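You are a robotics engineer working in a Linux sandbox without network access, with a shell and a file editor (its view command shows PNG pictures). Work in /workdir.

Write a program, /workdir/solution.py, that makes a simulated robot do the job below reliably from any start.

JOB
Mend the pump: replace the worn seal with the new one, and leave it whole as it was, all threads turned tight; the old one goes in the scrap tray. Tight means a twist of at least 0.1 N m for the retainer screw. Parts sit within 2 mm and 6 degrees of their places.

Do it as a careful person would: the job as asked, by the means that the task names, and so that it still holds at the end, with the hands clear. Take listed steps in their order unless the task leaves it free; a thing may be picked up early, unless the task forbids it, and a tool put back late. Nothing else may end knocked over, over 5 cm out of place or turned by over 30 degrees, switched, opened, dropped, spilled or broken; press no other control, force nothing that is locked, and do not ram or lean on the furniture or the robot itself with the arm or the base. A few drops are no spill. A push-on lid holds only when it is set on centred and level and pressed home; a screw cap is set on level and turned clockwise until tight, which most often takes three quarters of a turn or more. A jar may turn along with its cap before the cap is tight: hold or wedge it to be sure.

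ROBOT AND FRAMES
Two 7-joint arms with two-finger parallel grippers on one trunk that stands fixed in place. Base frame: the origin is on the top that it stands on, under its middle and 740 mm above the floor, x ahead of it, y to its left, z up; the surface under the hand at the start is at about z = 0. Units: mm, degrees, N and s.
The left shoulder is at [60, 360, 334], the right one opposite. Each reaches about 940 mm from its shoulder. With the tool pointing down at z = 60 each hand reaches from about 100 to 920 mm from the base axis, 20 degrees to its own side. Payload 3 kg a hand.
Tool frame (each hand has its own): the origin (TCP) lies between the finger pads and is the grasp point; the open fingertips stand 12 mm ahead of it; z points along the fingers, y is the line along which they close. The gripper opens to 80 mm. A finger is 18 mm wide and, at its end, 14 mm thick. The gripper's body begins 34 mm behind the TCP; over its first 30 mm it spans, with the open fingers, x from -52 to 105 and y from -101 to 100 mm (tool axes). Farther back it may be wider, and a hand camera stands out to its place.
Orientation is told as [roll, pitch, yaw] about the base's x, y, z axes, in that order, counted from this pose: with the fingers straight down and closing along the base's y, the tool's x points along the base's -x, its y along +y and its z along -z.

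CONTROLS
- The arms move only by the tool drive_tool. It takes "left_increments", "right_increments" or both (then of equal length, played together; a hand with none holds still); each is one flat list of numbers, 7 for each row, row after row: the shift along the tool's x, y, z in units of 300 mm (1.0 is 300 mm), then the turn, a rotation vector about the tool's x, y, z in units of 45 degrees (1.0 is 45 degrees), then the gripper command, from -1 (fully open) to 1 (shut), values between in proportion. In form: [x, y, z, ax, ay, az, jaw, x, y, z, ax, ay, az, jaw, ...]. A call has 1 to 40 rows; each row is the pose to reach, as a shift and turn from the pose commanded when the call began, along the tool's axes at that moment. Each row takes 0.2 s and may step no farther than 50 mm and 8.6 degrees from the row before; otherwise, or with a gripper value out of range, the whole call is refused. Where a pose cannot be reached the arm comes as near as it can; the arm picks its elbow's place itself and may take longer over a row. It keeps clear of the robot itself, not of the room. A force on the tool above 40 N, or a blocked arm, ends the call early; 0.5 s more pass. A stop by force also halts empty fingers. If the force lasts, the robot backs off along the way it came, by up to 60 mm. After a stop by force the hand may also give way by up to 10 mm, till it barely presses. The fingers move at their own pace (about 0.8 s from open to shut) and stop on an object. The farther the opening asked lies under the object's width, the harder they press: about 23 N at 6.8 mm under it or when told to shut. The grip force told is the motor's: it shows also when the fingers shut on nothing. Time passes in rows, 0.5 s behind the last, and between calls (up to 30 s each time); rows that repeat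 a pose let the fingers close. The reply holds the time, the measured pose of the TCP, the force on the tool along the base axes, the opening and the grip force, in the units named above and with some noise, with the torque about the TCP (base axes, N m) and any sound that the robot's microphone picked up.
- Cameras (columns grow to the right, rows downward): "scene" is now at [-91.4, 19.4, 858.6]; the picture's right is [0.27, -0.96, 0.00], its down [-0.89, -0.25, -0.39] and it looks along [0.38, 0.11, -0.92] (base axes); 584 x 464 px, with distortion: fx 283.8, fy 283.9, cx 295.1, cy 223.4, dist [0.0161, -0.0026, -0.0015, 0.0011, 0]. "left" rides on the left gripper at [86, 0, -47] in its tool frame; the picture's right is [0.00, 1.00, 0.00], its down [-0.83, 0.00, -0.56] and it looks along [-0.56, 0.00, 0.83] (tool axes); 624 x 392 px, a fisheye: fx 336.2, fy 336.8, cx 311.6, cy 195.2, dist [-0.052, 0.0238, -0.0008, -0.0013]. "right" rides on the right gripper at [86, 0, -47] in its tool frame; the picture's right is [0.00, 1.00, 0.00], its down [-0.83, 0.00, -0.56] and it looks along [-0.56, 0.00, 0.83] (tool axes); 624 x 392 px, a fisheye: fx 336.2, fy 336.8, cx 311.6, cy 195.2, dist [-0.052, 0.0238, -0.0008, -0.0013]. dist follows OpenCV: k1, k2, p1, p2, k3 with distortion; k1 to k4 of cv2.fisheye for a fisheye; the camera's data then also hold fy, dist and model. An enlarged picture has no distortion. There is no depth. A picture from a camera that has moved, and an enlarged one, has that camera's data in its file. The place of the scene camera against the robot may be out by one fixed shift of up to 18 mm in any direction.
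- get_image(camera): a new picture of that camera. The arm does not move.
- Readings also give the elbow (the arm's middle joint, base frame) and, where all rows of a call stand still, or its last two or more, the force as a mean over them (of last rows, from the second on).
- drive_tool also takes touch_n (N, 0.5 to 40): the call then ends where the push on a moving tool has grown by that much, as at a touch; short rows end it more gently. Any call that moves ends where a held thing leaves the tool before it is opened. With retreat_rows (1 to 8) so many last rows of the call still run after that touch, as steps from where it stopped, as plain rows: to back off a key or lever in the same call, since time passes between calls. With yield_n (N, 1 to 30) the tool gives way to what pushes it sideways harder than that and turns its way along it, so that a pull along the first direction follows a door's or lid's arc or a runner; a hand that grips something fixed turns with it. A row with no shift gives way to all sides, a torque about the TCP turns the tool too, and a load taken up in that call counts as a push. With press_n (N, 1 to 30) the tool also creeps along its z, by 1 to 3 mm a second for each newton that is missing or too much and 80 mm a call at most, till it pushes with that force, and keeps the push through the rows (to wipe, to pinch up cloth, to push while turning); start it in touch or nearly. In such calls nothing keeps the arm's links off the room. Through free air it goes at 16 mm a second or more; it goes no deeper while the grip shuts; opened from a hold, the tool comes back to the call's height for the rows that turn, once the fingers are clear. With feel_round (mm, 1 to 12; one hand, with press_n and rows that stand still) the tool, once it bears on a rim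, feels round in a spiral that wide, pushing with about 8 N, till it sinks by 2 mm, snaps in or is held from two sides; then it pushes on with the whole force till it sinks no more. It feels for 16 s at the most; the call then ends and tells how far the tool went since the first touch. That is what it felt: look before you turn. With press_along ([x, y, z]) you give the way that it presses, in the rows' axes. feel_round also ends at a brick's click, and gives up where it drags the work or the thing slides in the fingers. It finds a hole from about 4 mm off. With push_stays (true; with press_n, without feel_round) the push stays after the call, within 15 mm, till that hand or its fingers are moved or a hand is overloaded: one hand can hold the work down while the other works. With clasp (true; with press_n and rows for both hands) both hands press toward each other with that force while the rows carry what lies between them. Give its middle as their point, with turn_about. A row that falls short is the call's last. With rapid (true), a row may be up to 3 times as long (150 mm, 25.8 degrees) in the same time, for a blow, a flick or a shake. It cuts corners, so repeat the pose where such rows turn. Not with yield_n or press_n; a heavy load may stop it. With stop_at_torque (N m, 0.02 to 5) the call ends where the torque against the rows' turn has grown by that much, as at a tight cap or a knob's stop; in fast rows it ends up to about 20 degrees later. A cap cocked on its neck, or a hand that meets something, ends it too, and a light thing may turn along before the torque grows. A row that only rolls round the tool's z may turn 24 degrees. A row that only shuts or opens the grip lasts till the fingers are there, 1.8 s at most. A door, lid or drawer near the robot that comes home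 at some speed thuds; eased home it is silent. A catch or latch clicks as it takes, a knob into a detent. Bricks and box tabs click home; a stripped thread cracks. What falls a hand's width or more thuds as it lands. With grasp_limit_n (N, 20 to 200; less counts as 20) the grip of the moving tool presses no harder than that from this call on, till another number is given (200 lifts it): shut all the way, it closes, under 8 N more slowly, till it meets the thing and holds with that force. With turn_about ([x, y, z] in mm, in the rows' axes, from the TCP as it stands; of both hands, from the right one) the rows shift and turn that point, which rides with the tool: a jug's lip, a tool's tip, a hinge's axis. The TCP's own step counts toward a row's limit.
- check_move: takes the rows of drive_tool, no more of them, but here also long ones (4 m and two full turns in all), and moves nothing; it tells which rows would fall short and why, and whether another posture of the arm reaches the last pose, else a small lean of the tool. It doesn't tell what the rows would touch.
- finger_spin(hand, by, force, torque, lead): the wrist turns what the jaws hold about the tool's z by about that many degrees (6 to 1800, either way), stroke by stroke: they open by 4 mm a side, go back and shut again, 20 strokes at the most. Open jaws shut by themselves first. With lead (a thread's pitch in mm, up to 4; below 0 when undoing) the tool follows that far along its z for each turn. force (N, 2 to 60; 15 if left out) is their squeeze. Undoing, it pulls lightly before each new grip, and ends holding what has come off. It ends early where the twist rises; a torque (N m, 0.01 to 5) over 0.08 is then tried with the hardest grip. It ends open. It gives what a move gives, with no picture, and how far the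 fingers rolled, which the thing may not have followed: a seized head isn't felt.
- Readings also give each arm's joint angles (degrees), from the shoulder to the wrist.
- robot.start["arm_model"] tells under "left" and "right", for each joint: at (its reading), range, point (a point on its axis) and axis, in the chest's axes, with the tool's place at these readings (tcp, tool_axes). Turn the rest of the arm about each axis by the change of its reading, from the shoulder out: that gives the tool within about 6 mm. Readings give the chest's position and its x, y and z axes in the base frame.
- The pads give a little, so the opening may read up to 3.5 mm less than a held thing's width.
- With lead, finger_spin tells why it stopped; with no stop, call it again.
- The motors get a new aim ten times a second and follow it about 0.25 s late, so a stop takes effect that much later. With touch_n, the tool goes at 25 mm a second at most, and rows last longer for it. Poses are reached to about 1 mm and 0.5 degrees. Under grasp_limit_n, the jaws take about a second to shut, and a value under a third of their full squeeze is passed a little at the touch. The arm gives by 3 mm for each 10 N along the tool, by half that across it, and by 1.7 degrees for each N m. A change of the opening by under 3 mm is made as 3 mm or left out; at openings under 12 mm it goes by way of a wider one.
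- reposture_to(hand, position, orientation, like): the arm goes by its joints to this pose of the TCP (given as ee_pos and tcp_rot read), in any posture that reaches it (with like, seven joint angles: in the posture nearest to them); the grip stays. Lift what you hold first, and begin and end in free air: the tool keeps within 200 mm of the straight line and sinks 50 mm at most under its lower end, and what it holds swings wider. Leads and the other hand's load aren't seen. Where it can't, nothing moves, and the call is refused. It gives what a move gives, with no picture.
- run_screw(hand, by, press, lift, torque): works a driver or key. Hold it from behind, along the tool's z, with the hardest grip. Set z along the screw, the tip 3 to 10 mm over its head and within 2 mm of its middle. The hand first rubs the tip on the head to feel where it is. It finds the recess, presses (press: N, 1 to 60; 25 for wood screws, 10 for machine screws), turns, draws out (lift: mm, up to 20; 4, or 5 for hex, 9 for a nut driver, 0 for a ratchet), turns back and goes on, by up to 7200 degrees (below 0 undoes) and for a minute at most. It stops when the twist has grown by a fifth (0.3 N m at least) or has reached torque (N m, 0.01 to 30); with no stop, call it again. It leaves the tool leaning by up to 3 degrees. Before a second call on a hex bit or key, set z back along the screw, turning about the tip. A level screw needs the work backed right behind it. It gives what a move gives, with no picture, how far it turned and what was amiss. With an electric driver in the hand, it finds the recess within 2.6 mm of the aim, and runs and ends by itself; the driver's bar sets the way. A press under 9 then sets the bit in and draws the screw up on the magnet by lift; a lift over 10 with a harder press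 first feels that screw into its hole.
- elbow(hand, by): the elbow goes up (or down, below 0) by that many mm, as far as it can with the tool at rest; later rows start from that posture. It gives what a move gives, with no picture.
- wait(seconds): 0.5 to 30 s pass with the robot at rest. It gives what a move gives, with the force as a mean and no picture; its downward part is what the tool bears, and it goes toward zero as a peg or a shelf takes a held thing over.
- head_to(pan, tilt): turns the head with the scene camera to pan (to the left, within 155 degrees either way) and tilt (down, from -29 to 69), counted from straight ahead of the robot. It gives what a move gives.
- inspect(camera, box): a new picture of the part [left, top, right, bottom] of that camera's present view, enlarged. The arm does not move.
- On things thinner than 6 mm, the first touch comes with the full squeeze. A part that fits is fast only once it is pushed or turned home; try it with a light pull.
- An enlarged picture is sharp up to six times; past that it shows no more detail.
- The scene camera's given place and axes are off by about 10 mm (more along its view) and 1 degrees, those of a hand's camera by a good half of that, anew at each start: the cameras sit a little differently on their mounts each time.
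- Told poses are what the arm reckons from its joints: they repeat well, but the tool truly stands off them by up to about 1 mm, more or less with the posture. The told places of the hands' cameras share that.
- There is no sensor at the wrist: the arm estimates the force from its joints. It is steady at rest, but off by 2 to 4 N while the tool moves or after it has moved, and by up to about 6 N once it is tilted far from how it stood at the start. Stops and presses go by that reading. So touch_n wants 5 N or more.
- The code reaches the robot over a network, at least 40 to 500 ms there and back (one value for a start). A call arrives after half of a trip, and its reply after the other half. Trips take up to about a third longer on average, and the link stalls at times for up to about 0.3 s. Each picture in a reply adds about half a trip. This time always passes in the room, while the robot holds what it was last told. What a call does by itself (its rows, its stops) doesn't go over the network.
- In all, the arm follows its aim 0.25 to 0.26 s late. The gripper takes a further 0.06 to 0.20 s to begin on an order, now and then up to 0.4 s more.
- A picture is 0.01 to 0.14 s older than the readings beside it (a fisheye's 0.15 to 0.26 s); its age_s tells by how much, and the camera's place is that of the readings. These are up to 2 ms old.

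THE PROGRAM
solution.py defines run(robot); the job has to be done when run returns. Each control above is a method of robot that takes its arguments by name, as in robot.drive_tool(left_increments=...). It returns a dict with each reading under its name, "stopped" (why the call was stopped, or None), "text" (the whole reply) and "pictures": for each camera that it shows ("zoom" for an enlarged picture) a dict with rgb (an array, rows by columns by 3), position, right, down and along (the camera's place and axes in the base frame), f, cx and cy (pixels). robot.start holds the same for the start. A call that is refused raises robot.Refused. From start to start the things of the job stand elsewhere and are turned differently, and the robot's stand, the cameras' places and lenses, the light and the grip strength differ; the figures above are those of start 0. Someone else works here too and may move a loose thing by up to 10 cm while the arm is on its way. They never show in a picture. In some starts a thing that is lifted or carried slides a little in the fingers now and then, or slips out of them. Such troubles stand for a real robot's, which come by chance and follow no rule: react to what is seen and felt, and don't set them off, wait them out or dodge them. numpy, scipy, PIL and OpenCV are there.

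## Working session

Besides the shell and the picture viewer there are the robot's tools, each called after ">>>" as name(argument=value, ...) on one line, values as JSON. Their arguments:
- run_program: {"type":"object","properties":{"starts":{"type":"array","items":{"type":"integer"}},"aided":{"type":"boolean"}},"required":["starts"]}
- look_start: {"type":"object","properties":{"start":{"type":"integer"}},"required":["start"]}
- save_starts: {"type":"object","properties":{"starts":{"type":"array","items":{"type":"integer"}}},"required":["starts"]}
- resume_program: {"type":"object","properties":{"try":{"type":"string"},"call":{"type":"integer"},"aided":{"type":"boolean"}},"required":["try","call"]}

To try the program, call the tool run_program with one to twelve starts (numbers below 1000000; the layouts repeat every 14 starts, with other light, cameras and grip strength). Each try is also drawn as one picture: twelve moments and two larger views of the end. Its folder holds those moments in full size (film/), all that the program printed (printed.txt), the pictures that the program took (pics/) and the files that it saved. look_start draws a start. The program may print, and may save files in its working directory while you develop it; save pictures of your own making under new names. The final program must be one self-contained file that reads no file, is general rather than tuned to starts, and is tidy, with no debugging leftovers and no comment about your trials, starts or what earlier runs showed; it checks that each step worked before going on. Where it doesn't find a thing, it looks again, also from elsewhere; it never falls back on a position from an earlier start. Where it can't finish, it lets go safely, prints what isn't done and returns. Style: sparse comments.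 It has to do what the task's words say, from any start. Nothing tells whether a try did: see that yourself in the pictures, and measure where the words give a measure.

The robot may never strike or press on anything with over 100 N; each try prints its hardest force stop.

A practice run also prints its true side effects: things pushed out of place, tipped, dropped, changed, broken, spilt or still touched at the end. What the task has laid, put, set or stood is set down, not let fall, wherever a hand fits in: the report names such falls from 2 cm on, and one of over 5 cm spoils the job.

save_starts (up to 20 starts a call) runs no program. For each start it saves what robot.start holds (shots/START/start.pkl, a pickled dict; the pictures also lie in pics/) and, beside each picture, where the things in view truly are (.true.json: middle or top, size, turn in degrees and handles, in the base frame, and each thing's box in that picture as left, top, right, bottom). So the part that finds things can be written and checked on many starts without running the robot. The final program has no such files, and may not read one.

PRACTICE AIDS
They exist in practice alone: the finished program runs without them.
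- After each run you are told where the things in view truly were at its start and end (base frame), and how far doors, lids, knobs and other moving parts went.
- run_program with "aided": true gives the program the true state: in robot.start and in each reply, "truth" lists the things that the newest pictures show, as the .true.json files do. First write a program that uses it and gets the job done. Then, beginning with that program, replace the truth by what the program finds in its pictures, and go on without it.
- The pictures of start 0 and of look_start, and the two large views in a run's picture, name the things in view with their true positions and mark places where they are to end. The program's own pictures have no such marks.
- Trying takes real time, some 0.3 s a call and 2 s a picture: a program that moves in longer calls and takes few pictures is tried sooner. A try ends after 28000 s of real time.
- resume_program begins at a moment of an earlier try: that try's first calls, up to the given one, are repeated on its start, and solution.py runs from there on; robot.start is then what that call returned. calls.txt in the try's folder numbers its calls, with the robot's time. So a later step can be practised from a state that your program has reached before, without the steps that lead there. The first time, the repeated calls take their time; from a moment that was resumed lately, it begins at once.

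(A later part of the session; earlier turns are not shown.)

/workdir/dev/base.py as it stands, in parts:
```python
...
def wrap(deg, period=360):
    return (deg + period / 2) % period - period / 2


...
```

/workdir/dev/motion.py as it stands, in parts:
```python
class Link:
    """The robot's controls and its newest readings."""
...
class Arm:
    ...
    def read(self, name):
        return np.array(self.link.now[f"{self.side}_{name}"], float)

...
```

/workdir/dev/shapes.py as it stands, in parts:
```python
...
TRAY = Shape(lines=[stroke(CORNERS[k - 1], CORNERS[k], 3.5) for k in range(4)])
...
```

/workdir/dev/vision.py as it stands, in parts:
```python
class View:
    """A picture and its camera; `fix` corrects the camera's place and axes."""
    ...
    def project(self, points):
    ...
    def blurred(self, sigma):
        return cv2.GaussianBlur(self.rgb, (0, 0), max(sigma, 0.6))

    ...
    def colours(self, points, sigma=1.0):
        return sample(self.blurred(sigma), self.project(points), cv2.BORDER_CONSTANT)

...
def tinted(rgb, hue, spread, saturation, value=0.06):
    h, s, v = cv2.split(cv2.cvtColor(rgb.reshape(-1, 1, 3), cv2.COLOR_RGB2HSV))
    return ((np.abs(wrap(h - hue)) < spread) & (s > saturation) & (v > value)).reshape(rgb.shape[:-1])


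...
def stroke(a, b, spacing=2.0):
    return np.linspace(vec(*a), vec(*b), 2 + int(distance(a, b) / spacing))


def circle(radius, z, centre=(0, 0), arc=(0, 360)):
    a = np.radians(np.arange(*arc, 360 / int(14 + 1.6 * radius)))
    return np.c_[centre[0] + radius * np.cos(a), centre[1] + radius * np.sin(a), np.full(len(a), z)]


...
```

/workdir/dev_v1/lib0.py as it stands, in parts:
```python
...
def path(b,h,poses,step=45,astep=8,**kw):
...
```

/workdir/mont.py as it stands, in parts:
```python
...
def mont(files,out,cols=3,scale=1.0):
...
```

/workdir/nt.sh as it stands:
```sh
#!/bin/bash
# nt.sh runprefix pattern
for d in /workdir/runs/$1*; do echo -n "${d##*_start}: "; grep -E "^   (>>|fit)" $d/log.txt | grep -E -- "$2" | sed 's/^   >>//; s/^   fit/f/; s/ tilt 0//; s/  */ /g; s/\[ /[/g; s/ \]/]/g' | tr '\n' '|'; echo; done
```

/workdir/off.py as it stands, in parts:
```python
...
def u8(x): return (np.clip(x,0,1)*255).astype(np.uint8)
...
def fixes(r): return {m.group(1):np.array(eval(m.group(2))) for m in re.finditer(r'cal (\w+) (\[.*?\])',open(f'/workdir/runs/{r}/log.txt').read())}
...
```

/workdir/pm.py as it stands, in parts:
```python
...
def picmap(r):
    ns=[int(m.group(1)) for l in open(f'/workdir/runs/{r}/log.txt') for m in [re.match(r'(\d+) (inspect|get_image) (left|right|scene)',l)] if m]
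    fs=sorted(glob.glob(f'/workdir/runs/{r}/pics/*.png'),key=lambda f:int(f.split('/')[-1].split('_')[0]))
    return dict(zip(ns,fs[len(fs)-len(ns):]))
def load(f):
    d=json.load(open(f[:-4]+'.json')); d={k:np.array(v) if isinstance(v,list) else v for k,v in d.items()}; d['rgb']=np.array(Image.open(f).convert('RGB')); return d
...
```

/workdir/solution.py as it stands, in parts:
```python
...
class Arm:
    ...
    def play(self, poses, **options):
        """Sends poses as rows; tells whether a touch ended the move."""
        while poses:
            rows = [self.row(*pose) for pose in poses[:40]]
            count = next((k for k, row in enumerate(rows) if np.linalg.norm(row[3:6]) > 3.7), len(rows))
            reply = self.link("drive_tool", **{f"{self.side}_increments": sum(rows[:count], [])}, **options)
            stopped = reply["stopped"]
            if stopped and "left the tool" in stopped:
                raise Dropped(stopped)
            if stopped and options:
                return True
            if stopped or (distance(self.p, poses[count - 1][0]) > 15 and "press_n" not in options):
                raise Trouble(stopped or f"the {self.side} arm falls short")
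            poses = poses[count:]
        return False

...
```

>>> run_program(starts=[140,141,142,143,144,145,146,147,148,149,151,152])

```text
start 140: the program ran to its end; ended at 525 s after 320 calls; force stops 1, the hardest at 40 N; side effects: rs block power is still touched; picture: runs/040_start140/film.png
truly, at the start (base frame, mm): new seal middle [250.0, -260.0, 20.0], turned -90.0 degrees; finned cylinder middle [190.0, -40.0, 134.0], turned -90.0 degrees; scrap tray top [250.0, 600.0, 4.0], turned -180.0 degrees; cup seal leaflet middle [483.0, 404.0, 133.0], turned -93.0 degrees; electric cross screwdriver middle [211.0, 390.0, 159.0], turned -90.0 degrees
truly, at the end (base frame, mm): new seal middle [190.0, -40.0, 134.0], turned -157.0 degrees; seal retainer middle [190.0, -40.0, 139.0], turned -93.0 degrees; finned cylinder middle [431.0, -171.0, 24.0], turned -90.0 degrees; retainer screw middle [189.0, -40.0, 137.0], turned 18.0 degrees; worn seal middle [252.0, 598.0, 8.0], turned 150.0 degrees; scrap tray top [250.0, 600.0, 4.0], turned -180.0 degrees; electric cross screwdriver middle [227.0, 358.0, 271.0], turned -90.0 degrees; way bar (green end pushed in: it drives in; red: o middle [233.0, 358.0, 220.0], slid to -5.0 (shut -5.0, open 5.0); electric cross screwdriver shaft middle [228.0, 358.0, 167.0], turned to 3250.9 degrees (shut 0.0, open 360.0); tool block middle [210.0, 390.0, 35.0], turned -90.0 degrees; cup seal leaflet middle [483.0, 404.0, 133.0], turned -93.0 degrees; scrap tray middle [250.0, 600.0, 15.0], turned -90.0 degrees; returned twin pump middle [181.0, 20.0, 120.0], turned -90.0 degrees
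truly, parts that move: way bar (green end pushed in: it drives in; red: o slides from -5 (shut) to 5 (open) mm: -5 at the start, -5 to 5 on the way, -5 at the end; electric cross screwdriver shaft turns from 0 (shut) to 360 (open) degrees: -0 at the start, -0 to 5601.7 on the way, 3250.9 at the end
Stopped: the hole in the tool block is not to be found. Not done: put the driver back, refit the cylinder.

start 141: the program ran to its end; ended at 541 s after 286 calls; force stops 0; side effects: none; picture: runs/040_start141/film.png
truly, at the start (base frame, mm): new seal middle [250.0, -260.0, 20.0], turned -90.0 degrees; finned cylinder middle [190.0, -40.0, 134.0], turned -90.0 degrees; scrap tray top [250.0, 600.0, 4.0], turned -180.0 degrees; cup seal leaflet middle [497.0, 444.0, 133.0], turned -79.0 degrees; electric cross screwdriver middle [211.0, 390.0, 159.0], turned -90.0 degrees; way bar (green end pushed in: it drives in; red: o middle [216.0, 390.0, 108.0], slid to -5.0 (shut -5.0, open 5.0); electric cross screwdriver shaft middle [210.0, 390.0, 55.0], turned to -0.0 degrees (shut 0.0, open 360.0)
truly, at the end (base frame, mm): new seal middle [190.0, -39.0, 134.0], turned -157.0 degrees; seal retainer middle [189.0, -39.0, 139.0], turned -92.0 degrees; finned cylinder middle [189.0, -40.0, 134.0], turned -91.0 degrees; retainer screw middle [189.0, -39.0, 137.0], turned -81.0 degrees; worn seal middle [255.0, 599.0, 8.0], turned 151.0 degrees; scrap tray top [250.0, 600.0, 4.0], turned 180.0 degrees; returned twin pump middle [181.0, 21.0, 120.0], turned -90.0 degrees; cross screwdriver middle [132.0, -203.0, 15.0], turned -65.0 degrees; electric cross screwdriver middle [212.0, 390.0, 159.0], turned -89.0 degrees
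truly, parts that move: way bar (green end pushed in: it drives in; red: o slides from -5 (shut) to 5 (open) mm: -5 at the start, -5 to 5 on the way, -5 at the end; electric cross screwdriver shaft turns from 0 (shut) to 360 (open) degrees: -0 at the start, -0 to 5885.3 on the way, 3682.4 at the end
The pump is mended.

start 142: the program ran to its end; ended at 529 s after 284 calls; force stops 0; side effects: none; picture: runs/040_start142/film.png
truly, at the start (base frame, mm): new seal middle [250.0, -310.0, 20.0], turned -90.0 degrees; finned cylinder middle [190.0, -90.0, 134.0], turned -90.0 degrees; scrap tray top [250.0, 550.0, 4.0], turned -180.0 degrees; cup seal leaflet middle [473.0, 410.0, 133.0], turned -89.0 degrees; electric cross screwdriver middle [211.0, 340.0, 159.0], turned -90.0 degrees; way bar (green end pushed in: it drives in; red: o middle [216.0, 340.0, 108.0], slid to -5.0 (shut -5.0, open 5.0)
truly, at the end (base frame, mm): new seal middle [190.0, -90.0, 134.0], turned -157.0 degrees; seal retainer middle [191.0, -90.0, 139.0], turned -90.0 degrees; finned cylinder middle [191.0, -91.0, 134.0], turned -90.0 degrees; retainer screw middle [191.0, -90.0, 137.0], turned -104.0 degrees; worn seal middle [253.0, 550.0, 8.0], turned 150.0 degrees; scrap tray top [250.0, 550.0, 4.0], turned -180.0 degrees; returned twin pump middle [182.0, -30.0, 120.0], turned -90.0 degrees; cross screwdriver middle [163.0, -285.0, 15.0], turned -90.0 degrees
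truly, parts that move: way bar (green end pushed in: it drives in; red: o slides from -5 (shut) to 5 (open) mm: -5 at the start, -5 to 5 on the way, -5 at the end; electric cross screwdriver shaft turns from 0 (shut) to 360 (open) degrees: -0 at the start, -0 to 4802.4 on the way, 2551.4 at the end
The pump is mended.

start 143: the program ran to its end; ended at 547 s after 291 calls; force stops 0; side effects: none; picture: runs/040_start143/film.png
truly, at the start (base frame, mm): new seal middle [250.0, -260.0, 20.0], turned -90.0 degrees; finned cylinder middle [190.0, -40.0, 134.0], turned -90.0 degrees; scrap tray top [250.0, 600.0, 4.0], turned -180.0 degrees; cup seal leaflet middle [492.0, 430.0, 133.0], turned -96.0 degrees
truly, at the end (base frame, mm): new seal middle [191.0, -40.0, 134.0], turned -156.0 degrees; seal retainer middle [190.0, -40.0, 139.0], turned -93.0 degrees; finned cylinder middle [190.0, -40.0, 134.0], turned -90.0 degrees; retainer screw middle [190.0, -40.0, 137.0], turned 111.0 degrees; worn seal middle [256.0, 599.0, 8.0], turned 147.0 degrees; scrap tray top [250.0, 600.0, 4.0], turned 180.0 degrees; returned twin pump middle [181.0, 20.0, 120.0], turned -90.0 degrees; cross screwdriver middle [180.0, -251.0, 15.0], turned -89.0 degrees; electric cross screwdriver middle [212.0, 389.0, 159.0], turned -91.0 degrees
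truly, parts that move: way bar (green end pushed in: it drives in; red: o slides from -5 (shut) to 5 (open) mm: -5 at the start, -5 to 5 on the way, -5 at the end; electric cross screwdriver shaft turns from 0 (shut) to 360 (open) degrees: -0 at the start, -0 to 6397.7 on the way, 4115.4 at the end
The pump is mended.

start 144: the program ran to its end; ended at 504 s after 284 calls; force stops 0; side effects: none; picture: runs/040_start144/film.png
truly, at the start (base frame, mm): new seal middle [250.0, -260.0, 20.0], turned -90.0 degrees; finned cylinder middle [190.0, -40.0, 134.0], turned -90.0 degrees; scrap tray top [250.0, 600.0, 4.0], turned -180.0 degrees; electric cross screwdriver middle [211.0, 390.0, 159.0], turned -90.0 degrees; cup seal leaflet middle [514.0, 377.0, 133.0], turned -100.0 degrees; way bar (green end pushed in: it drives in; red: o middle [216.0, 390.0, 108.0], slid to -5.0 (shut -5.0, open 5.0); tool block middle [210.0, 390.0, 35.0], turned -90.0 degrees
truly, at the end (base frame, mm): new seal middle [190.0, -40.0, 134.0], turned -155.0 degrees; seal retainer middle [190.0, -40.0, 139.0], turned -90.0 degrees; finned cylinder middle [191.0, -40.0, 134.0], turned -90.0 degrees; retainer screw middle [190.0, -40.0, 137.0], turned -31.0 degrees; worn seal middle [254.0, 601.0, 8.0], turned 149.0 degrees; scrap tray top [250.0, 600.0, 4.0], turned 180.0 degrees; returned twin pump middle [181.0, 20.0, 120.0], turned -90.0 degrees; cross screwdriver middle [150.0, -240.0, 15.0], turned -97.0 degrees; electric cross screwdriver middle [211.0, 387.0, 159.0], turned -90.0 degrees
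truly, parts that move: way bar (green end pushed in: it drives in; red: o slides from -5 (shut) to 5 (open) mm: -5 at the start, -5 to 5 on the way, -5 at the end; electric cross screwdriver shaft turns from 0 (shut) to 360 (open) degrees: -0 at the start, -0 to 5231.4 on the way, 2990.4 at the end
The pump is mended.

start 145: the program ran to its end; ended at 517 s after 297 calls; force stops 0; side effects: none; picture: runs/040_start145/film.png
truly, at the start (base frame, mm): new seal middle [250.0, -260.0, 20.0], turned -90.0 degrees; finned cylinder middle [190.0, -40.0, 134.0], turned -90.0 degrees; scrap tray top [250.0, 600.0, 4.0], turned -180.0 degrees; electric cross screwdriver middle [211.0, 390.0, 159.0], turned -90.0 degrees; cup seal leaflet middle [574.0, 384.0, 133.0], turned -91.0 degrees; way bar (green end pushed in: it drives in; red: o middle [216.0, 390.0, 108.0], slid to -5.0 (shut -5.0, open 5.0); electric cross screwdriver shaft middle [210.0, 390.0, 55.0], turned to -0.0 degrees (shut 0.0, open 360.0); tool block middle [210.0, 390.0, 35.0], turned -90.0 degrees
truly, at the end (base frame, mm): new seal middle [190.0, -40.0, 134.0], turned -155.0 degrees; seal retainer middle [190.0, -41.0, 139.0], turned -92.0 degrees; finned cylinder middle [190.0, -41.0, 134.0], turned -90.0 degrees; retainer screw middle [190.0, -40.0, 137.0], turned 64.0 degrees; worn seal middle [254.0, 598.0, 8.0], turned 148.0 degrees; scrap tray top [250.0, 600.0, 4.0], turned 180.0 degrees; returned twin pump middle [181.0, 20.0, 120.0], turned -90.0 degrees; cross screwdriver middle [74.0, -158.0, 15.0], turned -90.0 degrees; electric cross screwdriver middle [212.0, 389.0, 159.0], turned -91.0 degrees
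truly, parts that move: way bar (green end pushed in: it drives in; red: o slides from -5 (shut) to 5 (open) mm: -5 at the start, -5 to 5 on the way, -5 at the end; electric cross screwdriver shaft turns from 0 (shut) to 360 (open) degrees: -0 at the start, -0 to 5314.9 on the way, 3144.5 at the end
The pump is mended.

start 146: the program ran to its end; ended at 297 s after 141 calls; force stops 0; side effects: none; picture: runs/040_start146/film.png
truly, at the start (base frame, mm): new seal middle [250.0, -260.0, 20.0], turned -90.0 degrees; finned cylinder middle [190.0, -40.0, 134.0], turned -90.0 degrees; scrap tray top [250.0, 600.0, 4.0], turned -180.0 degrees; cup seal leaflet middle [478.0, 365.0, 133.0], turned -103.0 degrees; electric cross screwdriver middle [211.0, 390.0, 159.0], turned -90.0 degrees; way bar (green end pushed in: it drives in; red: o middle [216.0, 390.0, 108.0], slid to -5.0 (shut -5.0, open 5.0); tool block middle [210.0, 390.0, 35.0], turned -90.0 degrees
truly, at the end (base frame, mm): new seal middle [250.0, -260.0, 20.0], turned -90.0 degrees; seal retainer middle [190.0, -40.0, 139.0], turned -90.0 degrees; finned cylinder middle [430.0, -170.0, 24.0], turned -90.0 degrees; retainer screw middle [190.0, -40.0, 143.0], turned -143.0 degrees; worn seal middle [190.0, -40.0, 134.0], turned -90.0 degrees; scrap tray top [250.0, 600.0, 4.0], turned -180.0 degrees; cup seal leaflet middle [478.0, 365.0, 133.0], turned -103.0 degrees
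truly, parts that move: way bar (green end pushed in: it drives in; red: o slides from -5 (shut) to 5 (open) mm: -5 at the start, -5 to -5 on the way, -5 at the end; electric cross screwdriver shaft turns from 0 (shut) to 360 (open) degrees: -0 at the start, -0 to 6788.9 on the way, 6788.9 at the end
Stopped: the driver is not to be found. Not done: take off the retainer, scrap the worn seal, fit the new seal, refit the retainer, tighten the screw, put the driver back, refit the cylinder.

start 147: the program ran to its end; ended at 589 s after 315 calls; force stops 0; side effects: none; picture: runs/040_start147/film.png
truly, at the start (base frame, mm): new seal middle [250.0, -260.0, 20.0], turned -90.0 degrees; finned cylinder middle [190.0, -40.0, 134.0], turned -90.0 degrees; scrap tray top [250.0, 600.0, 4.0], turned -180.0 degrees; cup seal leaflet middle [454.0, 336.0, 133.0], turned -80.0 degrees; electric cross screwdriver middle [211.0, 390.0, 159.0], turned -90.0 degrees; tool block middle [210.0, 390.0, 35.0], turned -90.0 degrees
truly, at the end (base frame, mm): new seal middle [191.0, -41.0, 134.0], turned -157.0 degrees; seal retainer middle [190.0, -41.0, 139.0], turned -96.0 degrees; finned cylinder middle [190.0, -41.0, 134.0], turned -90.0 degrees; retainer screw middle [190.0, -41.0, 137.0], turned -103.0 degrees; worn seal middle [255.0, 600.0, 8.0], turned 150.0 degrees; scrap tray top [250.0, 600.0, 4.0], turned 180.0 degrees; returned twin pump middle [182.0, 19.0, 120.0], turned -90.0 degrees; cross screwdriver middle [93.0, -195.0, 15.0], turned -69.0 degrees; electric cross screwdriver middle [212.0, 390.0, 159.0], turned -90.0 degrees
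truly, parts that move: way bar (green end pushed in: it drives in; red: o slides from -5 (shut) to 5 (open) mm: -5 at the start, -5 to 5 on the way, -5 at the end; electric cross screwdriver shaft turns from 0 (shut) to 360 (open) degrees: -0 at the start, -0 to 4468.6 on the way, 2201.4 at the end
The pump is mended.

start 148: the program ran to its end; ended at 631 s after 309 calls; force stops 0; side effects: none; picture: runs/040_start148/film.png
truly, at the start (base frame, mm): new seal middle [250.0, -260.0, 20.0], turned -90.0 degrees; finned cylinder middle [190.0, -40.0, 134.0], turned -90.0 degrees; scrap tray top [250.0, 600.0, 4.0], turned -180.0 degrees; cup seal leaflet middle [443.0, 465.0, 133.0], turned -97.0 degrees; electric cross screwdriver middle [211.0, 390.0, 159.0], turned -90.0 degrees; way bar (green end pushed in: it drives in; red: o middle [216.0, 390.0, 108.0], slid to -5.0 (shut -5.0, open 5.0); electric cross screwdriver shaft middle [210.0, 390.0, 55.0], turned to -0.0 degrees (shut 0.0, open 360.0); tool block middle [210.0, 390.0, 35.0], turned -90.0 degrees
truly, at the end (base frame, mm): finned cylinder middle [190.0, -40.0, 134.0], turned -91.0 degrees; worn seal middle [255.0, 599.0, 8.0], turned 145.0 degrees; scrap tray top [250.0, 600.0, 4.0], turned -180.0 degrees; returned twin pump middle [181.0, 20.0, 120.0], turned -90.0 degrees; cross screwdriver middle [140.0, -216.0, 15.0], turned -83.0 degrees; electric cross screwdriver middle [213.0, 387.0, 159.0], turned -91.0 degrees
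truly, parts that move: way bar (green end pushed in: it drives in; red: o slides from -5 (shut) to 5 (open) mm: -5 at the start, -5 to 5 on the way, -5 at the end; electric cross screwdriver shaft turns from 0 (shut) to 360 (open) degrees: -0 at the start, -0 to 4483 on the way, 2277.9 at the end
The pump is mended.

start 149: the program ran to its end; ended at 521 s after 286 calls; force stops 0; side effects: none; picture: runs/040_start149/film.png
truly, at the start (base frame, mm): new seal middle [250.0, -260.0, 20.0], turned -90.0 degrees; finned cylinder middle [190.0, -40.0, 134.0], turned -90.0 degrees; scrap tray top [250.0, 600.0, 4.0], turned -180.0 degrees; cup seal leaflet middle [519.0, 352.0, 133.0], turned -89.0 degrees; electric cross screwdriver middle [211.0, 390.0, 159.0], turned -90.0 degrees; way bar (green end pushed in: it drives in; red: o middle [216.0, 390.0, 108.0], slid to -5.0 (shut -5.0, open 5.0)
truly, at the end (base frame, mm): new seal middle [190.0, -40.0, 134.0], turned -155.0 degrees; seal retainer middle [190.0, -40.0, 139.0], turned -91.0 degrees; finned cylinder middle [190.0, -40.0, 134.0], turned -91.0 degrees; retainer screw middle [189.0, -40.0, 137.0], turned -96.0 degrees; worn seal middle [258.0, 598.0, 8.0], turned 150.0 degrees; scrap tray top [250.0, 600.0, 4.0], turned 180.0 degrees; returned twin pump middle [181.0, 20.0, 120.0], turned -90.0 degrees; cross screwdriver middle [75.0, -193.0, 15.0], turned -88.0 degrees; electric cross screwdriver middle [208.0, 392.0, 159.0], turned -90.0 degrees
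truly, parts that move: way bar (green end pushed in: it drives in; red: o slides from -5 (shut) to 5 (open) mm: -5 at the start, -5 to 5 on the way, -5 at the end; electric cross screwdriver shaft turns from 0 (shut) to 360 (open) degrees: -0 at the start, -0 to 6591.7 on the way, 4328.6 at the end
The pump is mended.

start 151: the program ran to its end; ended at 687 s after 314 calls; force stops 0; side effects: none; picture: runs/040_start151/film.png
truly, at the start (base frame, mm): new seal middle [250.0, -310.0, 20.0], turned -90.0 degrees; finned cylinder middle [190.0, -90.0, 134.0], turned -90.0 degrees; scrap tray top [250.0, 550.0, 4.0], turned -180.0 degrees; cup seal leaflet middle [522.0, 214.0, 133.0], turned -77.0 degrees; electric cross screwdriver middle [211.0, 340.0, 159.0], turned -90.0 degrees; way bar (green end pushed in: it drives in; red: o middle [216.0, 340.0, 108.0], slid to -5.0 (shut -5.0, open 5.0); electric cross screwdriver shaft middle [210.0, 340.0, 55.0], turned to -0.0 degrees (shut 0.0, open 360.0); tool block middle [210.0, 340.0, 35.0], turned -90.0 degrees
truly, at the end (base frame, mm): new seal middle [190.0, -90.0, 134.0], turned -160.0 degrees; seal retainer middle [190.0, -90.0, 139.0], turned -89.0 degrees; finned cylinder middle [190.0, -90.0, 134.0], turned -91.0 degrees; retainer screw middle [190.0, -90.0, 137.0], turned -84.0 degrees; worn seal middle [253.0, 549.0, 8.0], turned 149.0 degrees; scrap tray top [250.0, 550.0, 4.0], turned 180.0 degrees; returned twin pump middle [181.0, -30.0, 120.0], turned -90.0 degrees; cross screwdriver middle [39.0, -181.0, 15.0], turned -83.0 degrees; electric cross screwdriver middle [212.0, 339.0, 159.0], turned -90.0 degrees
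truly, parts that move: way bar (green end pushed in: it drives in; red: o slides from -5 (shut) to 5 (open) mm: -5 at the start, -5 to 5 on the way, -5 at the end; electric cross screwdriver shaft turns from 0 (shut) to 360 (open) degrees: -0 at the start, -0 to 5878.3 on the way, 3645.4 at the end
The pump is mended.

start 152: the program ran to its end; ended at 763 s after 389 calls; force stops 0; side effects: none; picture: runs/040_start152/film.png
truly, at the start (base frame, mm): new seal middle [200.0, -310.0, 20.0], turned -90.0 degrees; finned cylinder middle [140.0, -90.0, 134.0], turned -90.0 degrees; scrap tray top [200.0, 550.0, 4.0], turned -180.0 degrees; cup seal leaflet middle [404.0, 323.0, 133.0], turned -104.0 degrees; electric cross screwdriver middle [199.0, 333.0, 159.0], turned -101.0 degrees
truly, at the end (base frame, mm): new seal middle [141.0, -90.0, 134.0], turned -161.0 degrees; seal retainer middle [141.0, -90.0, 139.0], turned -90.0 degrees; finned cylinder middle [141.0, -90.0, 134.0], turned -90.0 degrees; retainer screw middle [140.0, -90.0, 137.0], turned 3.0 degrees; worn seal middle [194.0, 534.0, 8.0], turned 146.0 degrees; scrap tray top [200.0, 550.0, 4.0], turned -180.0 degrees; returned twin pump middle [131.0, -30.0, 120.0], turned -90.0 degrees; cross screwdriver middle [-8.0, -177.0, 15.0], turned -75.0 degrees; electric cross screwdriver middle [203.0, 333.0, 159.0], turned -101.0 degrees
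truly, parts that move: way bar (green end pushed in: it drives in; red: o slides from -5 (shut) to 5 (open) mm: -5 at the start, -5 to 5 on the way, -5 at the end; electric cross screwdriver shaft turns from 0 (shut) to 360 (open) degrees: -0 at the start, -0 to 6347.9 on the way, 4129.6 at the end
The worn seal fell into the tray and was not set down.
The pump is mended.
```

```bash
cd /workdir && cp solution.py final_040.py; tail -62 runs/040_start140/calls.txt | tr '\n' ';' | sed 's/drive_tool/d/g'; echo; ls runs/040_start140/pics | grep png | tail -32 | tr '\n' ' '; echo; sed -n 76,104p runs/040_start146/calls.txt | tr '\n' ';' | sed 's/drive_tool/d/g'; cat pm.py mont.py
```

```text
259 452.8 s reposture_to;260 456.9 s d;261 458.3 s reposture_to;262 458.3 s inspect;263 462.1 s d;264 463.4 s reposture_to;265 465.9 s d;266 469.5 s d;267 472.4 s reposture_to;268 473.3 s d;269 473.4 s get_image;270 473.7 s inspect;271 473.9 s inspect;272 474.1 s inspect;273 474.3 s inspect;274 475.8 s d;275 475.9 s get_image;276 476.1 s inspect;277 476.3 s inspect;278 476.4 s inspect;279 476.6 s inspect;280 478.4 s d;281 478.4 s get_image;282 478.6 s inspect;283 478.8 s inspect;284 479.0 s inspect;285 479.2 s inspect;286 480.3 s d;287 482.1 s d;288 483.5 s d;289 486.4 s reposture_to;290 489.9 s d;291 491.2 s reposture_to;292 495.2 s d;293 498.8 s d;294 501.4 s d;295 501.5 s inspect;296 503.3 s reposture_to;297 504.3 s d;298 507.9 s d;299 509.3 s reposture_to;300 511.8 s d;301 515.4 s d;302 517.8 s reposture_to;303 518.8 s d;304 518.9 s get_image;305 519.1 s inspect;306 519.3 s inspect;307 519.5 s inspect;308 519.7 s inspect;309 521.2 s d;310 521.2 s get_image;311 521.5 s inspect;312 521.7 s inspect;313 521.9 s inspect;314 522.1 s inspect;315 523.8 s d;316 523.9 s get_image;317 524.1 s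 inspect;318 524.3 s inspect;319 524.5 s inspect;320 524.7 s inspect;
305_zoom.png 312_right.png 313_zoom.png 314_zoom.png 315_zoom.png 316_zoom.png 319_right.png 320_zoom.png 321_zoom.png 322_zoom.png 323_zoom.png 325_right.png 326_zoom.png 327_zoom.png 328_zoom.png 329_zoom.png 340_zoom.png 349_right.png 350_zoom.png 351_zoom.png 352_zoom.png 353_zoom.png 355_right.png 356_zoom.png 357_zoom.png 358_zoom.png 359_zoom.png 361_right.png 362_zoom.png 363_zoom.png 364_zoom.png 365_zoom.png 
76 155.4 s d;77 155.8 s inspect;78 158.5 s d;79 158.9 s inspect;80 160.8 s d;81 162.7 s d;82 165.8 s d;83 168.6 s d;84 171.5 s d;85 174.4 s d;86 175.6 s d;87 177.5 s d;88 179.0 s d;89 180.2 s d;90 180.6 s inspect;91 184.8 s d;92 186.6 s reposture_to;93 190.2 s d;94 192.0 s reposture_to;95 195.1 s d;96 196.8 s reposture_to;97 198.8 s reposture_to;98 200.1 s d;99 205.7 s d;100 208.1 s d;101 210.2 s d;102 213.4 s d;103 215.5 s d;104 215.8 s get_image;import sys,glob,re,json,numpy as np
from PIL import Image
from mont import mont
def picmap(r):
    ns=[int(m.group(1)) for l in open(f'/workdir/runs/{r}/log.txt') for m in [re.match(r'(\d+) (inspect|get_image) (left|right|scene)',l)] if m]
    fs=sorted(glob.glob(f'/workdir/runs/{r}/pics/*.png'),key=lambda f:int(f.split('/')[-1].split('_')[0]))
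    return dict(zip(ns,fs[len(fs)-len(ns):]))
def load(f):
    d=json.load(open(f[:-4]+'.json')); d={k:np.array(v) if isinstance(v,list) else v for k,v in d.items()}; d['rgb']=np.array(Image.open(f).convert('RGB')); return d
if __name__=='__main__':
    fs=[]
    for a in sys.argv[3:]:
        r,ns=a.split(':'); m=picmap(r); fs+=[m[int(n)][9:] for n in ns.split(',')]
    mont(fs,'pics/m.png',int(sys.argv[1]),float(sys.argv[2]))
import sys
from PIL import Image, ImageDraw
def mont(files,out,cols=3,scale=1.0):
    ims=[Image.open(f).convert('RGB') if isinstance(f,str) else Image.fromarray(f) for f in files]
    if scale!=1: ims=[i.resize((int(i.width*scale),int(i.height*scale)),Image.LANCZOS) for i in ims]
    w=max(i.width for i in ims);h=max(i.height for i in ims)
    cols=min(cols,len(ims))
    rows=(len(ims)+cols-1)//cols
    W=Image.new('RGB',(w*cols,h*rows))
    d=ImageDraw.Draw(W)
    for k,i in enumerate(ims):
        W.paste(i,(k%cols*w,k//cols*h))
        if isinstance(files[k],str): d.text((k%cols*w+3,k//cols*h+3),files[k].replace('runs/','').replace('/pics',''),fill=(255,255,0))
    W.save(out)
if __name__=='__main__':
    mont(sys.argv[4:],sys.argv[1],int(sys.argv[2]),float(sys.argv[3]))
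```

View /workdir/runs/040_start146/film.png

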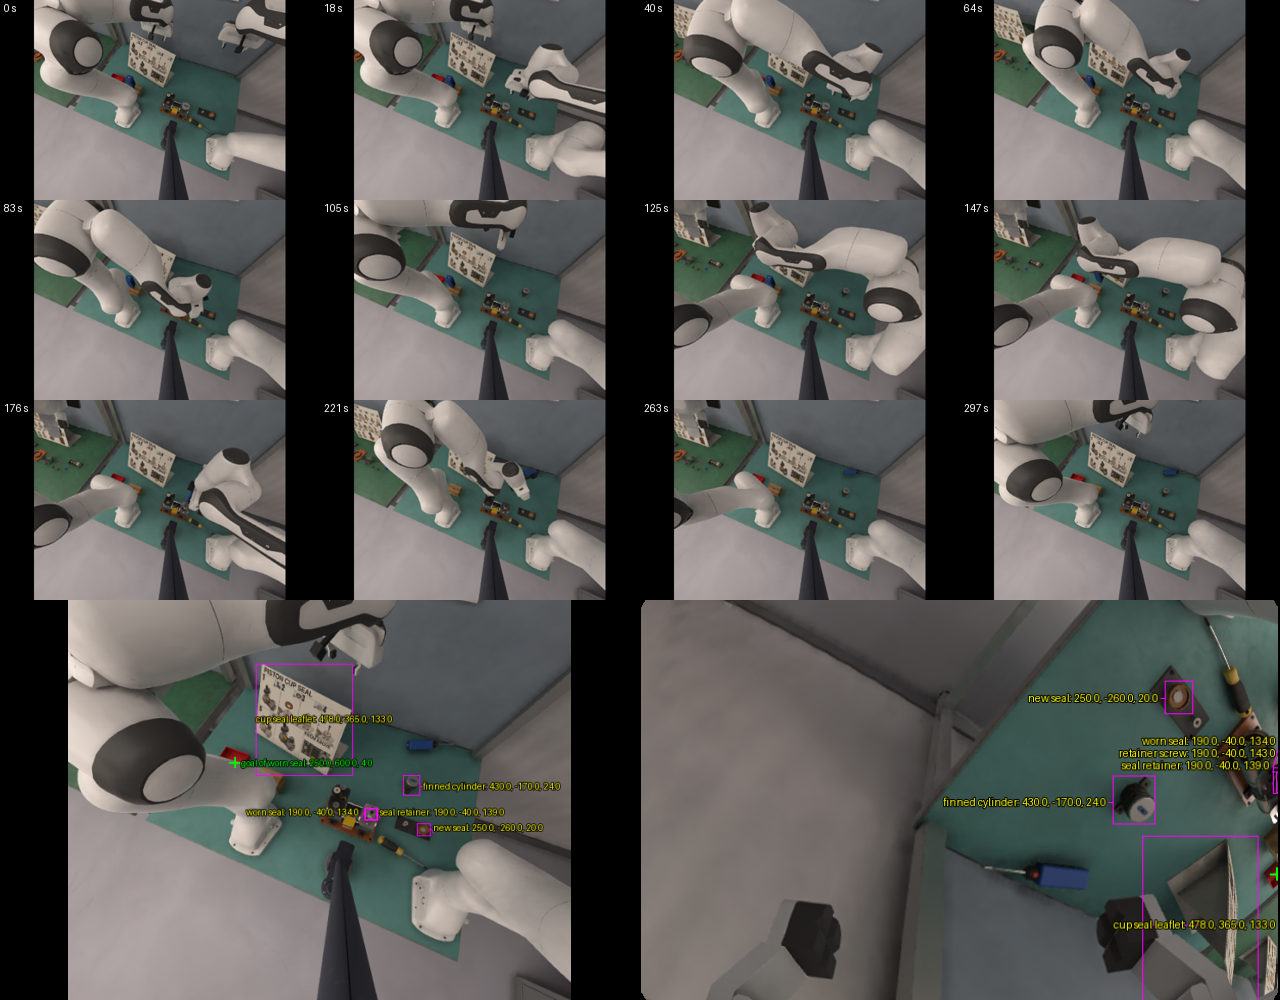

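```bash
cd /workdir; ls runs/040_start146/pics | grep png | tail -12 | tr '\n' ' '; sed -n 104,122p runs/040_start146/calls.txt | tr '\n' ';' | sed 's/drive_tool/d/g'; python3 mont.py pics/m.png 3 0.7 $(ls runs/040_start146/pics/*left.png | tail -5 | head -3) runs/040_start140/pics/{312_right,319_right,325_right,313_zoom,314_zoom,320_zoom}.png
```

```text
087_zoom.png 100_zoom.png 102_zoom.png 115_zoom.png 132_left.png 137_left.png 143_left.png 148_left.png 154_left.png 163_right.png 165_right.png 168_right.png 104 215.8 s get_image;105 218.3 s d;106 221.2 s d;107 223.3 s d;108 223.7 s get_image;109 226.2 s d;110 227.7 s reposture_to;111 235.7 s d;112 236.9 s d;113 237.3 s get_image;114 238.9 s d;115 241.7 s d;116 243.3 s reposture_to;117 244.5 s d;118 244.9 s get_image;119 246.6 s d;120 249.1 s d;121 250.6 s reposture_to;122 251.9 s d;
```

View /workdir/pics/m.png

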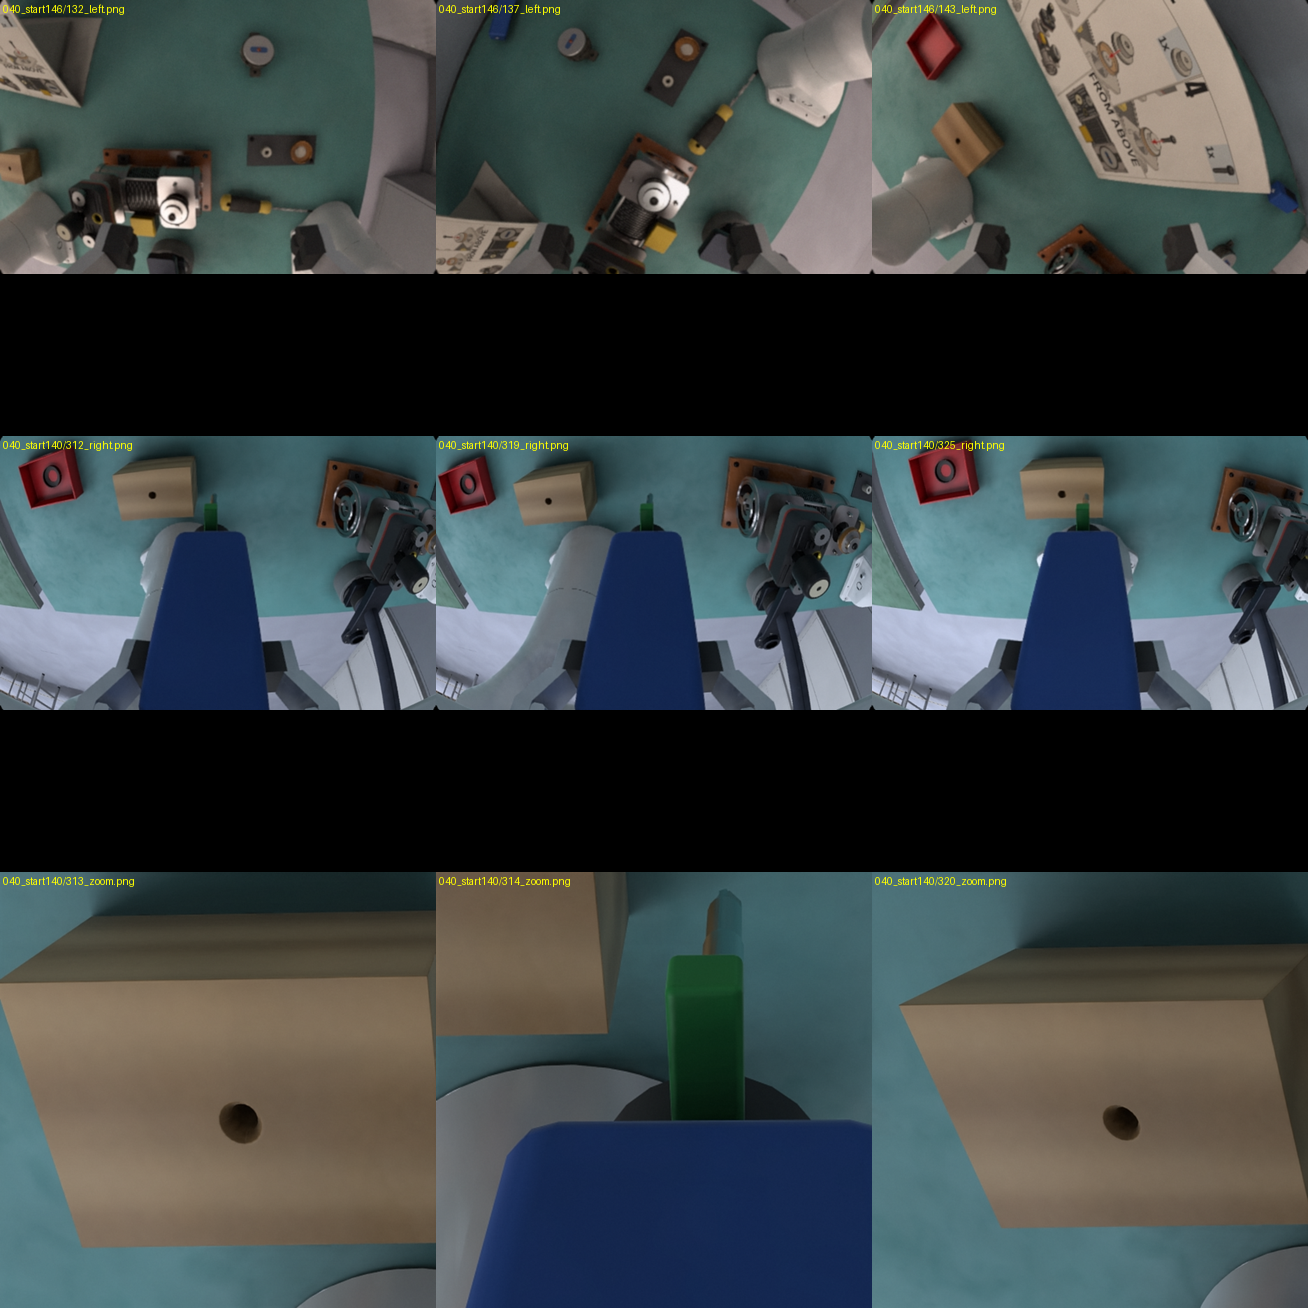

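```bash
cd /workdir && cat > col.py <<'E'
exec(open('off.py').read())
import os,sys
def hsv(c):
    x=cv2.cvtColor(c.reshape(-1,1,3).astype(np.float32),cv2.COLOR_RGB2HSV)[:,0]; x[:,0]=wrap(x[:,0]-120)+120; return x
out={}
for d in sorted(sum([glob.glob(f'runs/{p}_*') for p in sys.argv[1:]],[])):
    r=d[5:]
    if not os.path.exists(d+'/fits.pkl'): continue
    F=pickle.load(open(d+'/fits.pkl','rb')); pmap=picmap(r); fx=fixes(r); seen=set()
    def V(n,side): return View(load(pmap[n]),fx[side][:6])
    for f in F:
        if f['n'] not in pmap or f['score']<0.4 or (f['n'],f['shape']) in seen: continue
        seen.add((f['n'],f['shape'])); s=f['shape']
        if s=='HOLE': v=V(f['n'],'right'); c=v.colours(f['fp']+circle(14,0)); k='wood'
        elif s=='TRAY': v=V(f['n'],'left'); c=v.colours(f['fp']+TRAY.points*0.97); k='tray'
        elif s=='SEAL' and len(f['spread'])==6:
            v=V(f['n'],'left'); c=v.colours(f['fp']+circle(16,3)@f['fR'].T); k='new' if np.median(c[:,0]-c[:,2])>0.03 else 'worn'
        elif s=='RETAINER' and len(f['spread'])==6: v=V(f['n'],'left'); c=v.colours(f['fp']+circle(16,3)@f['fR'].T); k='ret'
        elif s=='BIT':
            v=V(f['n'],'right')
            for k,t in (('green',(132,35,0.4)),('blue',(225,30,0.35))):
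                m=tinted(v.rgb,*t); m[:, :200]=0; m[:,360:]=0
                if k=='green': m&=v.rgb[...,2]<0.75*v.rgb[...,1]
                if m.any(): out.setdefault(k,[]).append((r,*np.median(hsv(v.rgb[m]),0),0))
            out.setdefault('mat',[]).append((r,*np.median(hsv(v.rgb[:150]),0),0))
            continue
        else: continue
        out.setdefault(k,[]).append((r,*np.median(hsv(c),0),np.median(c.max(-1))/np.median(v.rgb.max(-1))))
np.set_printoptions(precision=2)
for k,o in out.items():
    a=np.array([x[1:] for x in o]); print(k,len(o),len({x[0].split('start')[1] for x in o}),*[n+str(np.percentile(a[:,i],[0,5,50,95,100])) for i,n in enumerate(['H','S','V','shade'])])
E
python3 col.py 030 031 036; python3 - <<'E'
exec(open('off.py').read())
im=load('runs/040_start140/pics/313_zoom.png')['rgb'].astype(np.float32)/255
h=cv2.cvtColor(im,cv2.COLOR_RGB2HSV); a=np.radians(np.arange(0,360,20))
print(np.round(h[(322+65*np.sin(a)).astype(int),(308+65*np.cos(a)).astype(int)].T.astype(float),2).tolist())
E
```

```text
green 129 26 H[122.31 127.58 134.59 138.38 140.53] S[0.58 0.62 0.66 0.71 0.72] V[0.15 0.17 0.22 0.27 0.28] shade[0. 0. 0. 0. 0.]
blue 129 26 H[217.36 217.96 219.23 220.7  220.95] S[0.67 0.68 0.74 0.78 0.79] V[0.18 0.19 0.27 0.33 0.35] shade[0. 0. 0. 0. 0.]
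mat 129 26 H[150.   164.21 176.36 185.85 186.12] S[0.24 0.28 0.33 0.37 0.41] V[0.29 0.32 0.4  0.49 0.51] shade[0. 0. 0. 0. 0.]
wood 48 24 H[26.83 27.79 31.39 34.64 35.44] S[0.35 0.36 0.43 0.51 0.54] V[0.39 0.41 0.52 0.6  0.63] shade[0.99 0.99 1.01 1.06 1.08]
ret 133 22 H[  3.97  10.46 113.63 228.76 278.98] S[0.01 0.02 0.05 0.19 0.21] V[0.07 0.1  0.38 0.7  0.85] shade[0.3  0.35 1.4  2.15 2.35]
worn 20 20 H[ -8.99   9.84  39.66 225.83 243.55] S[0.03 0.03 0.05 0.09 0.12] V[0.11 0.14 0.18 0.21 0.23] shade[0.59 0.68 0.77 0.93 1.  ]
tray 22 22 H[-3.31 -3.22 -1.63  0.28  0.8 ] S[0.72 0.74 0.77 0.82 0.83] V[0.33 0.36 0.49 0.59 0.64] shade[0.88 0.99 1.16 1.3  1.34]
new 91 22 H[23.68 25.02 28.25 31.16 32.17] S[0.21 0.41 0.58 0.67 0.72] V[0.16 0.21 0.33 0.45 0.49] shade[0.72 0.86 1.08 1.28 1.57]
[[30.0, 31.76, 34.29, 32.31, 30.0, 30.86, 30.0, 30.0, 28.24, 30.0, 30.81, 32.43, 32.31, 34.05, 33.16, 31.67, 31.76, 31.76], [0.3, 0.31, 0.56, 0.51, 0.29, 0.29, 0.28, 0.28, 0.29, 0.29, 0.31, 0.3, 0.3, 0.29, 0.3, 0.3, 0.3, 0.31], [0.42, 0.43, 0.1, 0.2, 0.46, 0.47, 0.47, 0.47, 0.46, 0.45, 0.47, 0.48, 0.5, 0.49, 0.49, 0.47, 0.45, 0.44]]
```

```bash
cd /workdir && sed -i "s/len(f\['spread'\])==6/len(f['spread'])==6 and f['spread'][0] in (4,5,8)/g" col.py && cat >> col.py <<'E'
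print(sorted({(round(h),round(s,2)) for r,h,s,v,_ in out['mat']})[:14])
print([(r,round(sh,2)) for r,h,s,v,sh in out['ret'] if sh<1.0],[(r,round(s,2)) for r,h,s,v,sh in out['new'] if s<.45])
E
python3 col.py 030 031 036 | grep -vE '^(green|blue|wood|tray|mat)' | sed 's/np.float32//g'
```

```text
ret 111 22 H[  3.97   9.92  88.26 228.81 278.98] S[0.01 0.02 0.05 0.18 0.19] V[0.23 0.27 0.44 0.71 0.85] shade[1.04 1.17 1.52 2.17 2.35]
worn 20 20 H[ -8.99   9.84  39.66 225.83 243.55] S[0.03 0.03 0.05 0.09 0.12] V[0.11 0.14 0.18 0.21 0.23] shade[0.59 0.68 0.77 0.93 1.  ]
new 69 22 H[23.68 24.75 27.8  30.65 31.37] S[0.21 0.4  0.56 0.65 0.71] V[0.18 0.27 0.35 0.45 0.49] shade[0.72 1.   1.15 1.29 1.57]
[(150, (0.24)), (164, (0.32)), (165, (0.27)), (165, (0.28)), (166, (0.28)), (167, (0.29)), (167, (0.3)), (169, (0.33)), (170, (0.32)), (170, (0.33)), (171, (0.29)), (171, (0.31)), (171, (0.32)), (172, (0.33))]
[] [('031_start112', (0.43)), ('031_start113', (0.42)), ('031_start114', (0.37)), ('031_start116', (0.21)), ('031_start117', (0.44)), ('031_start119', (0.44)), ('031_start123', (0.41)), ('036_start126', (0.44)), ('036_start130', (0.41)), ('036_start133', (0.23)), ('036_start136', (0.4))]
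```

```bash
cd /workdir && cat >> col.py <<'E'
print(sorted({(round(float(s),2),round(h)) for k in ('ret','worn') for r,h,s,v,_ in out[k] if h<60})[-5:])
E
python3 col.py 030 031 036 | tail -1; ./nt.sh 036_start133 'SEAL'; ./nt.sh 031_start116 'SEAL'
```

```text
[(0.16, 27), (0.17, 26), (0.17, 27), (0.19, 29), (0.19, 30)]
133: f134 SEAL 6 [190.2 -40.2 129.6] [0.9 -0.4 0.] yaw 0.0 score 0.69|f164 SEAL 6 [251.2 -261.2 15.6] [-1.4 -2.3 0.] yaw 0.0 score 0.66|f167 SEAL 6 [249.7 -259.7 15.6] [-1.5 1.5 0.] yaw 0.0 score 0.75|f176 SEAL 6 [187.8 -38.6 156.] [-0.6 0.4 0.] yaw -0.2 score 0.61|f176 SEAL 6 [188.3 -39.2 156.5] [-0.1 -0.1 1.6] yaw -0.2 score 0.65|f182 SEAL 6 [189.2 -40.4 129.6] [0.4 -0.6 0.] yaw -0.0 score 0.61|
116: f152 SEAL 6 [191.9 -39.6 129.9] [0.9 -0.1 0.] yaw 0.0 score 0.66|f183 SEAL 6 [252. -259.8 15.9] [-1.2 -1. 0.] yaw 0.0 score 0.7|f186 SEAL 6 [251.8 -259.8 15.9] [-0.2 0. 0.] yaw 0.0 score 0.72|f195 SEAL 6 [192.8 -38.1 155.4] [0.4 1.1 0.] yaw -0.5 score 0.6|f195 SEAL 6 [192.8 -37.9 155.2] [0.3 1.3 0.9] yaw -0.5 score 0.62|f201 SEAL 6 [191.8 -39.4 129.9] [0.1 0.2 0.] yaw 0.0 score 0.65|
```

```bash
cd /workdir && ls runs/040_start140/pics | head -4; python3 - <<'E'
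exec(open('off.py').read())
np.set_printoptions(precision=2)
rows=[];ims=[]
P=np.vstack([stroke((9,s*55,-10),(9,s*60,-20),1) for s in (1,-1)])
for f in sorted(glob.glob('shots/*/start.pkl')):
    class Rb: start=pickle.load(open(f,'rb'))
    for side in ('left','right'):
        a=Arm(Link(Rb),side); v=View(a.first[2])
        c=np.median(v.colours(a.p+P@a.R.T,2),0); g=c.mean()/c
        m=tinted(v.blurred(2),172,35,0.18,0.15); mat=np.median(v.rgb[m],0)
        h=lambda c: cv2.cvtColor(c.reshape(1,1,3).astype(np.float32),cv2.COLOR_RGB2HSV)[0,0]
        rows.append([*g,*h(mat),*h(mat*g)[:2]])
        if len(ims)<2:
            im=u8(v.rgb).copy()
            for u in v.project(a.p+P@a.R.T): cv2.circle(im,u.astype(int).tolist(),1,(255,0,0))
            ims.append(im)
print(len(rows)); print(np.percentile(rows,[0,5,50,95,100],axis=0)); mont(ims,'pics/m.png',2,0.7)
E
```

```text
000_left.json
000_left.png
000_right.json
000_right.png
68
[[  0.88   0.98   0.9  148.24   0.21   0.17 157.96   0.04]
 [  0.98   0.98   0.92 168.04   0.23   0.27 164.25   0.16]
 [  1.03   0.99   0.97 181.82   0.33   0.35 174.9    0.31]
 [  1.09   1.02   1.02 193.98   0.39   0.47 190.76   0.35]
 [  1.15   1.03   1.11 198.62   0.42   0.55 196.32   0.36]]
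```

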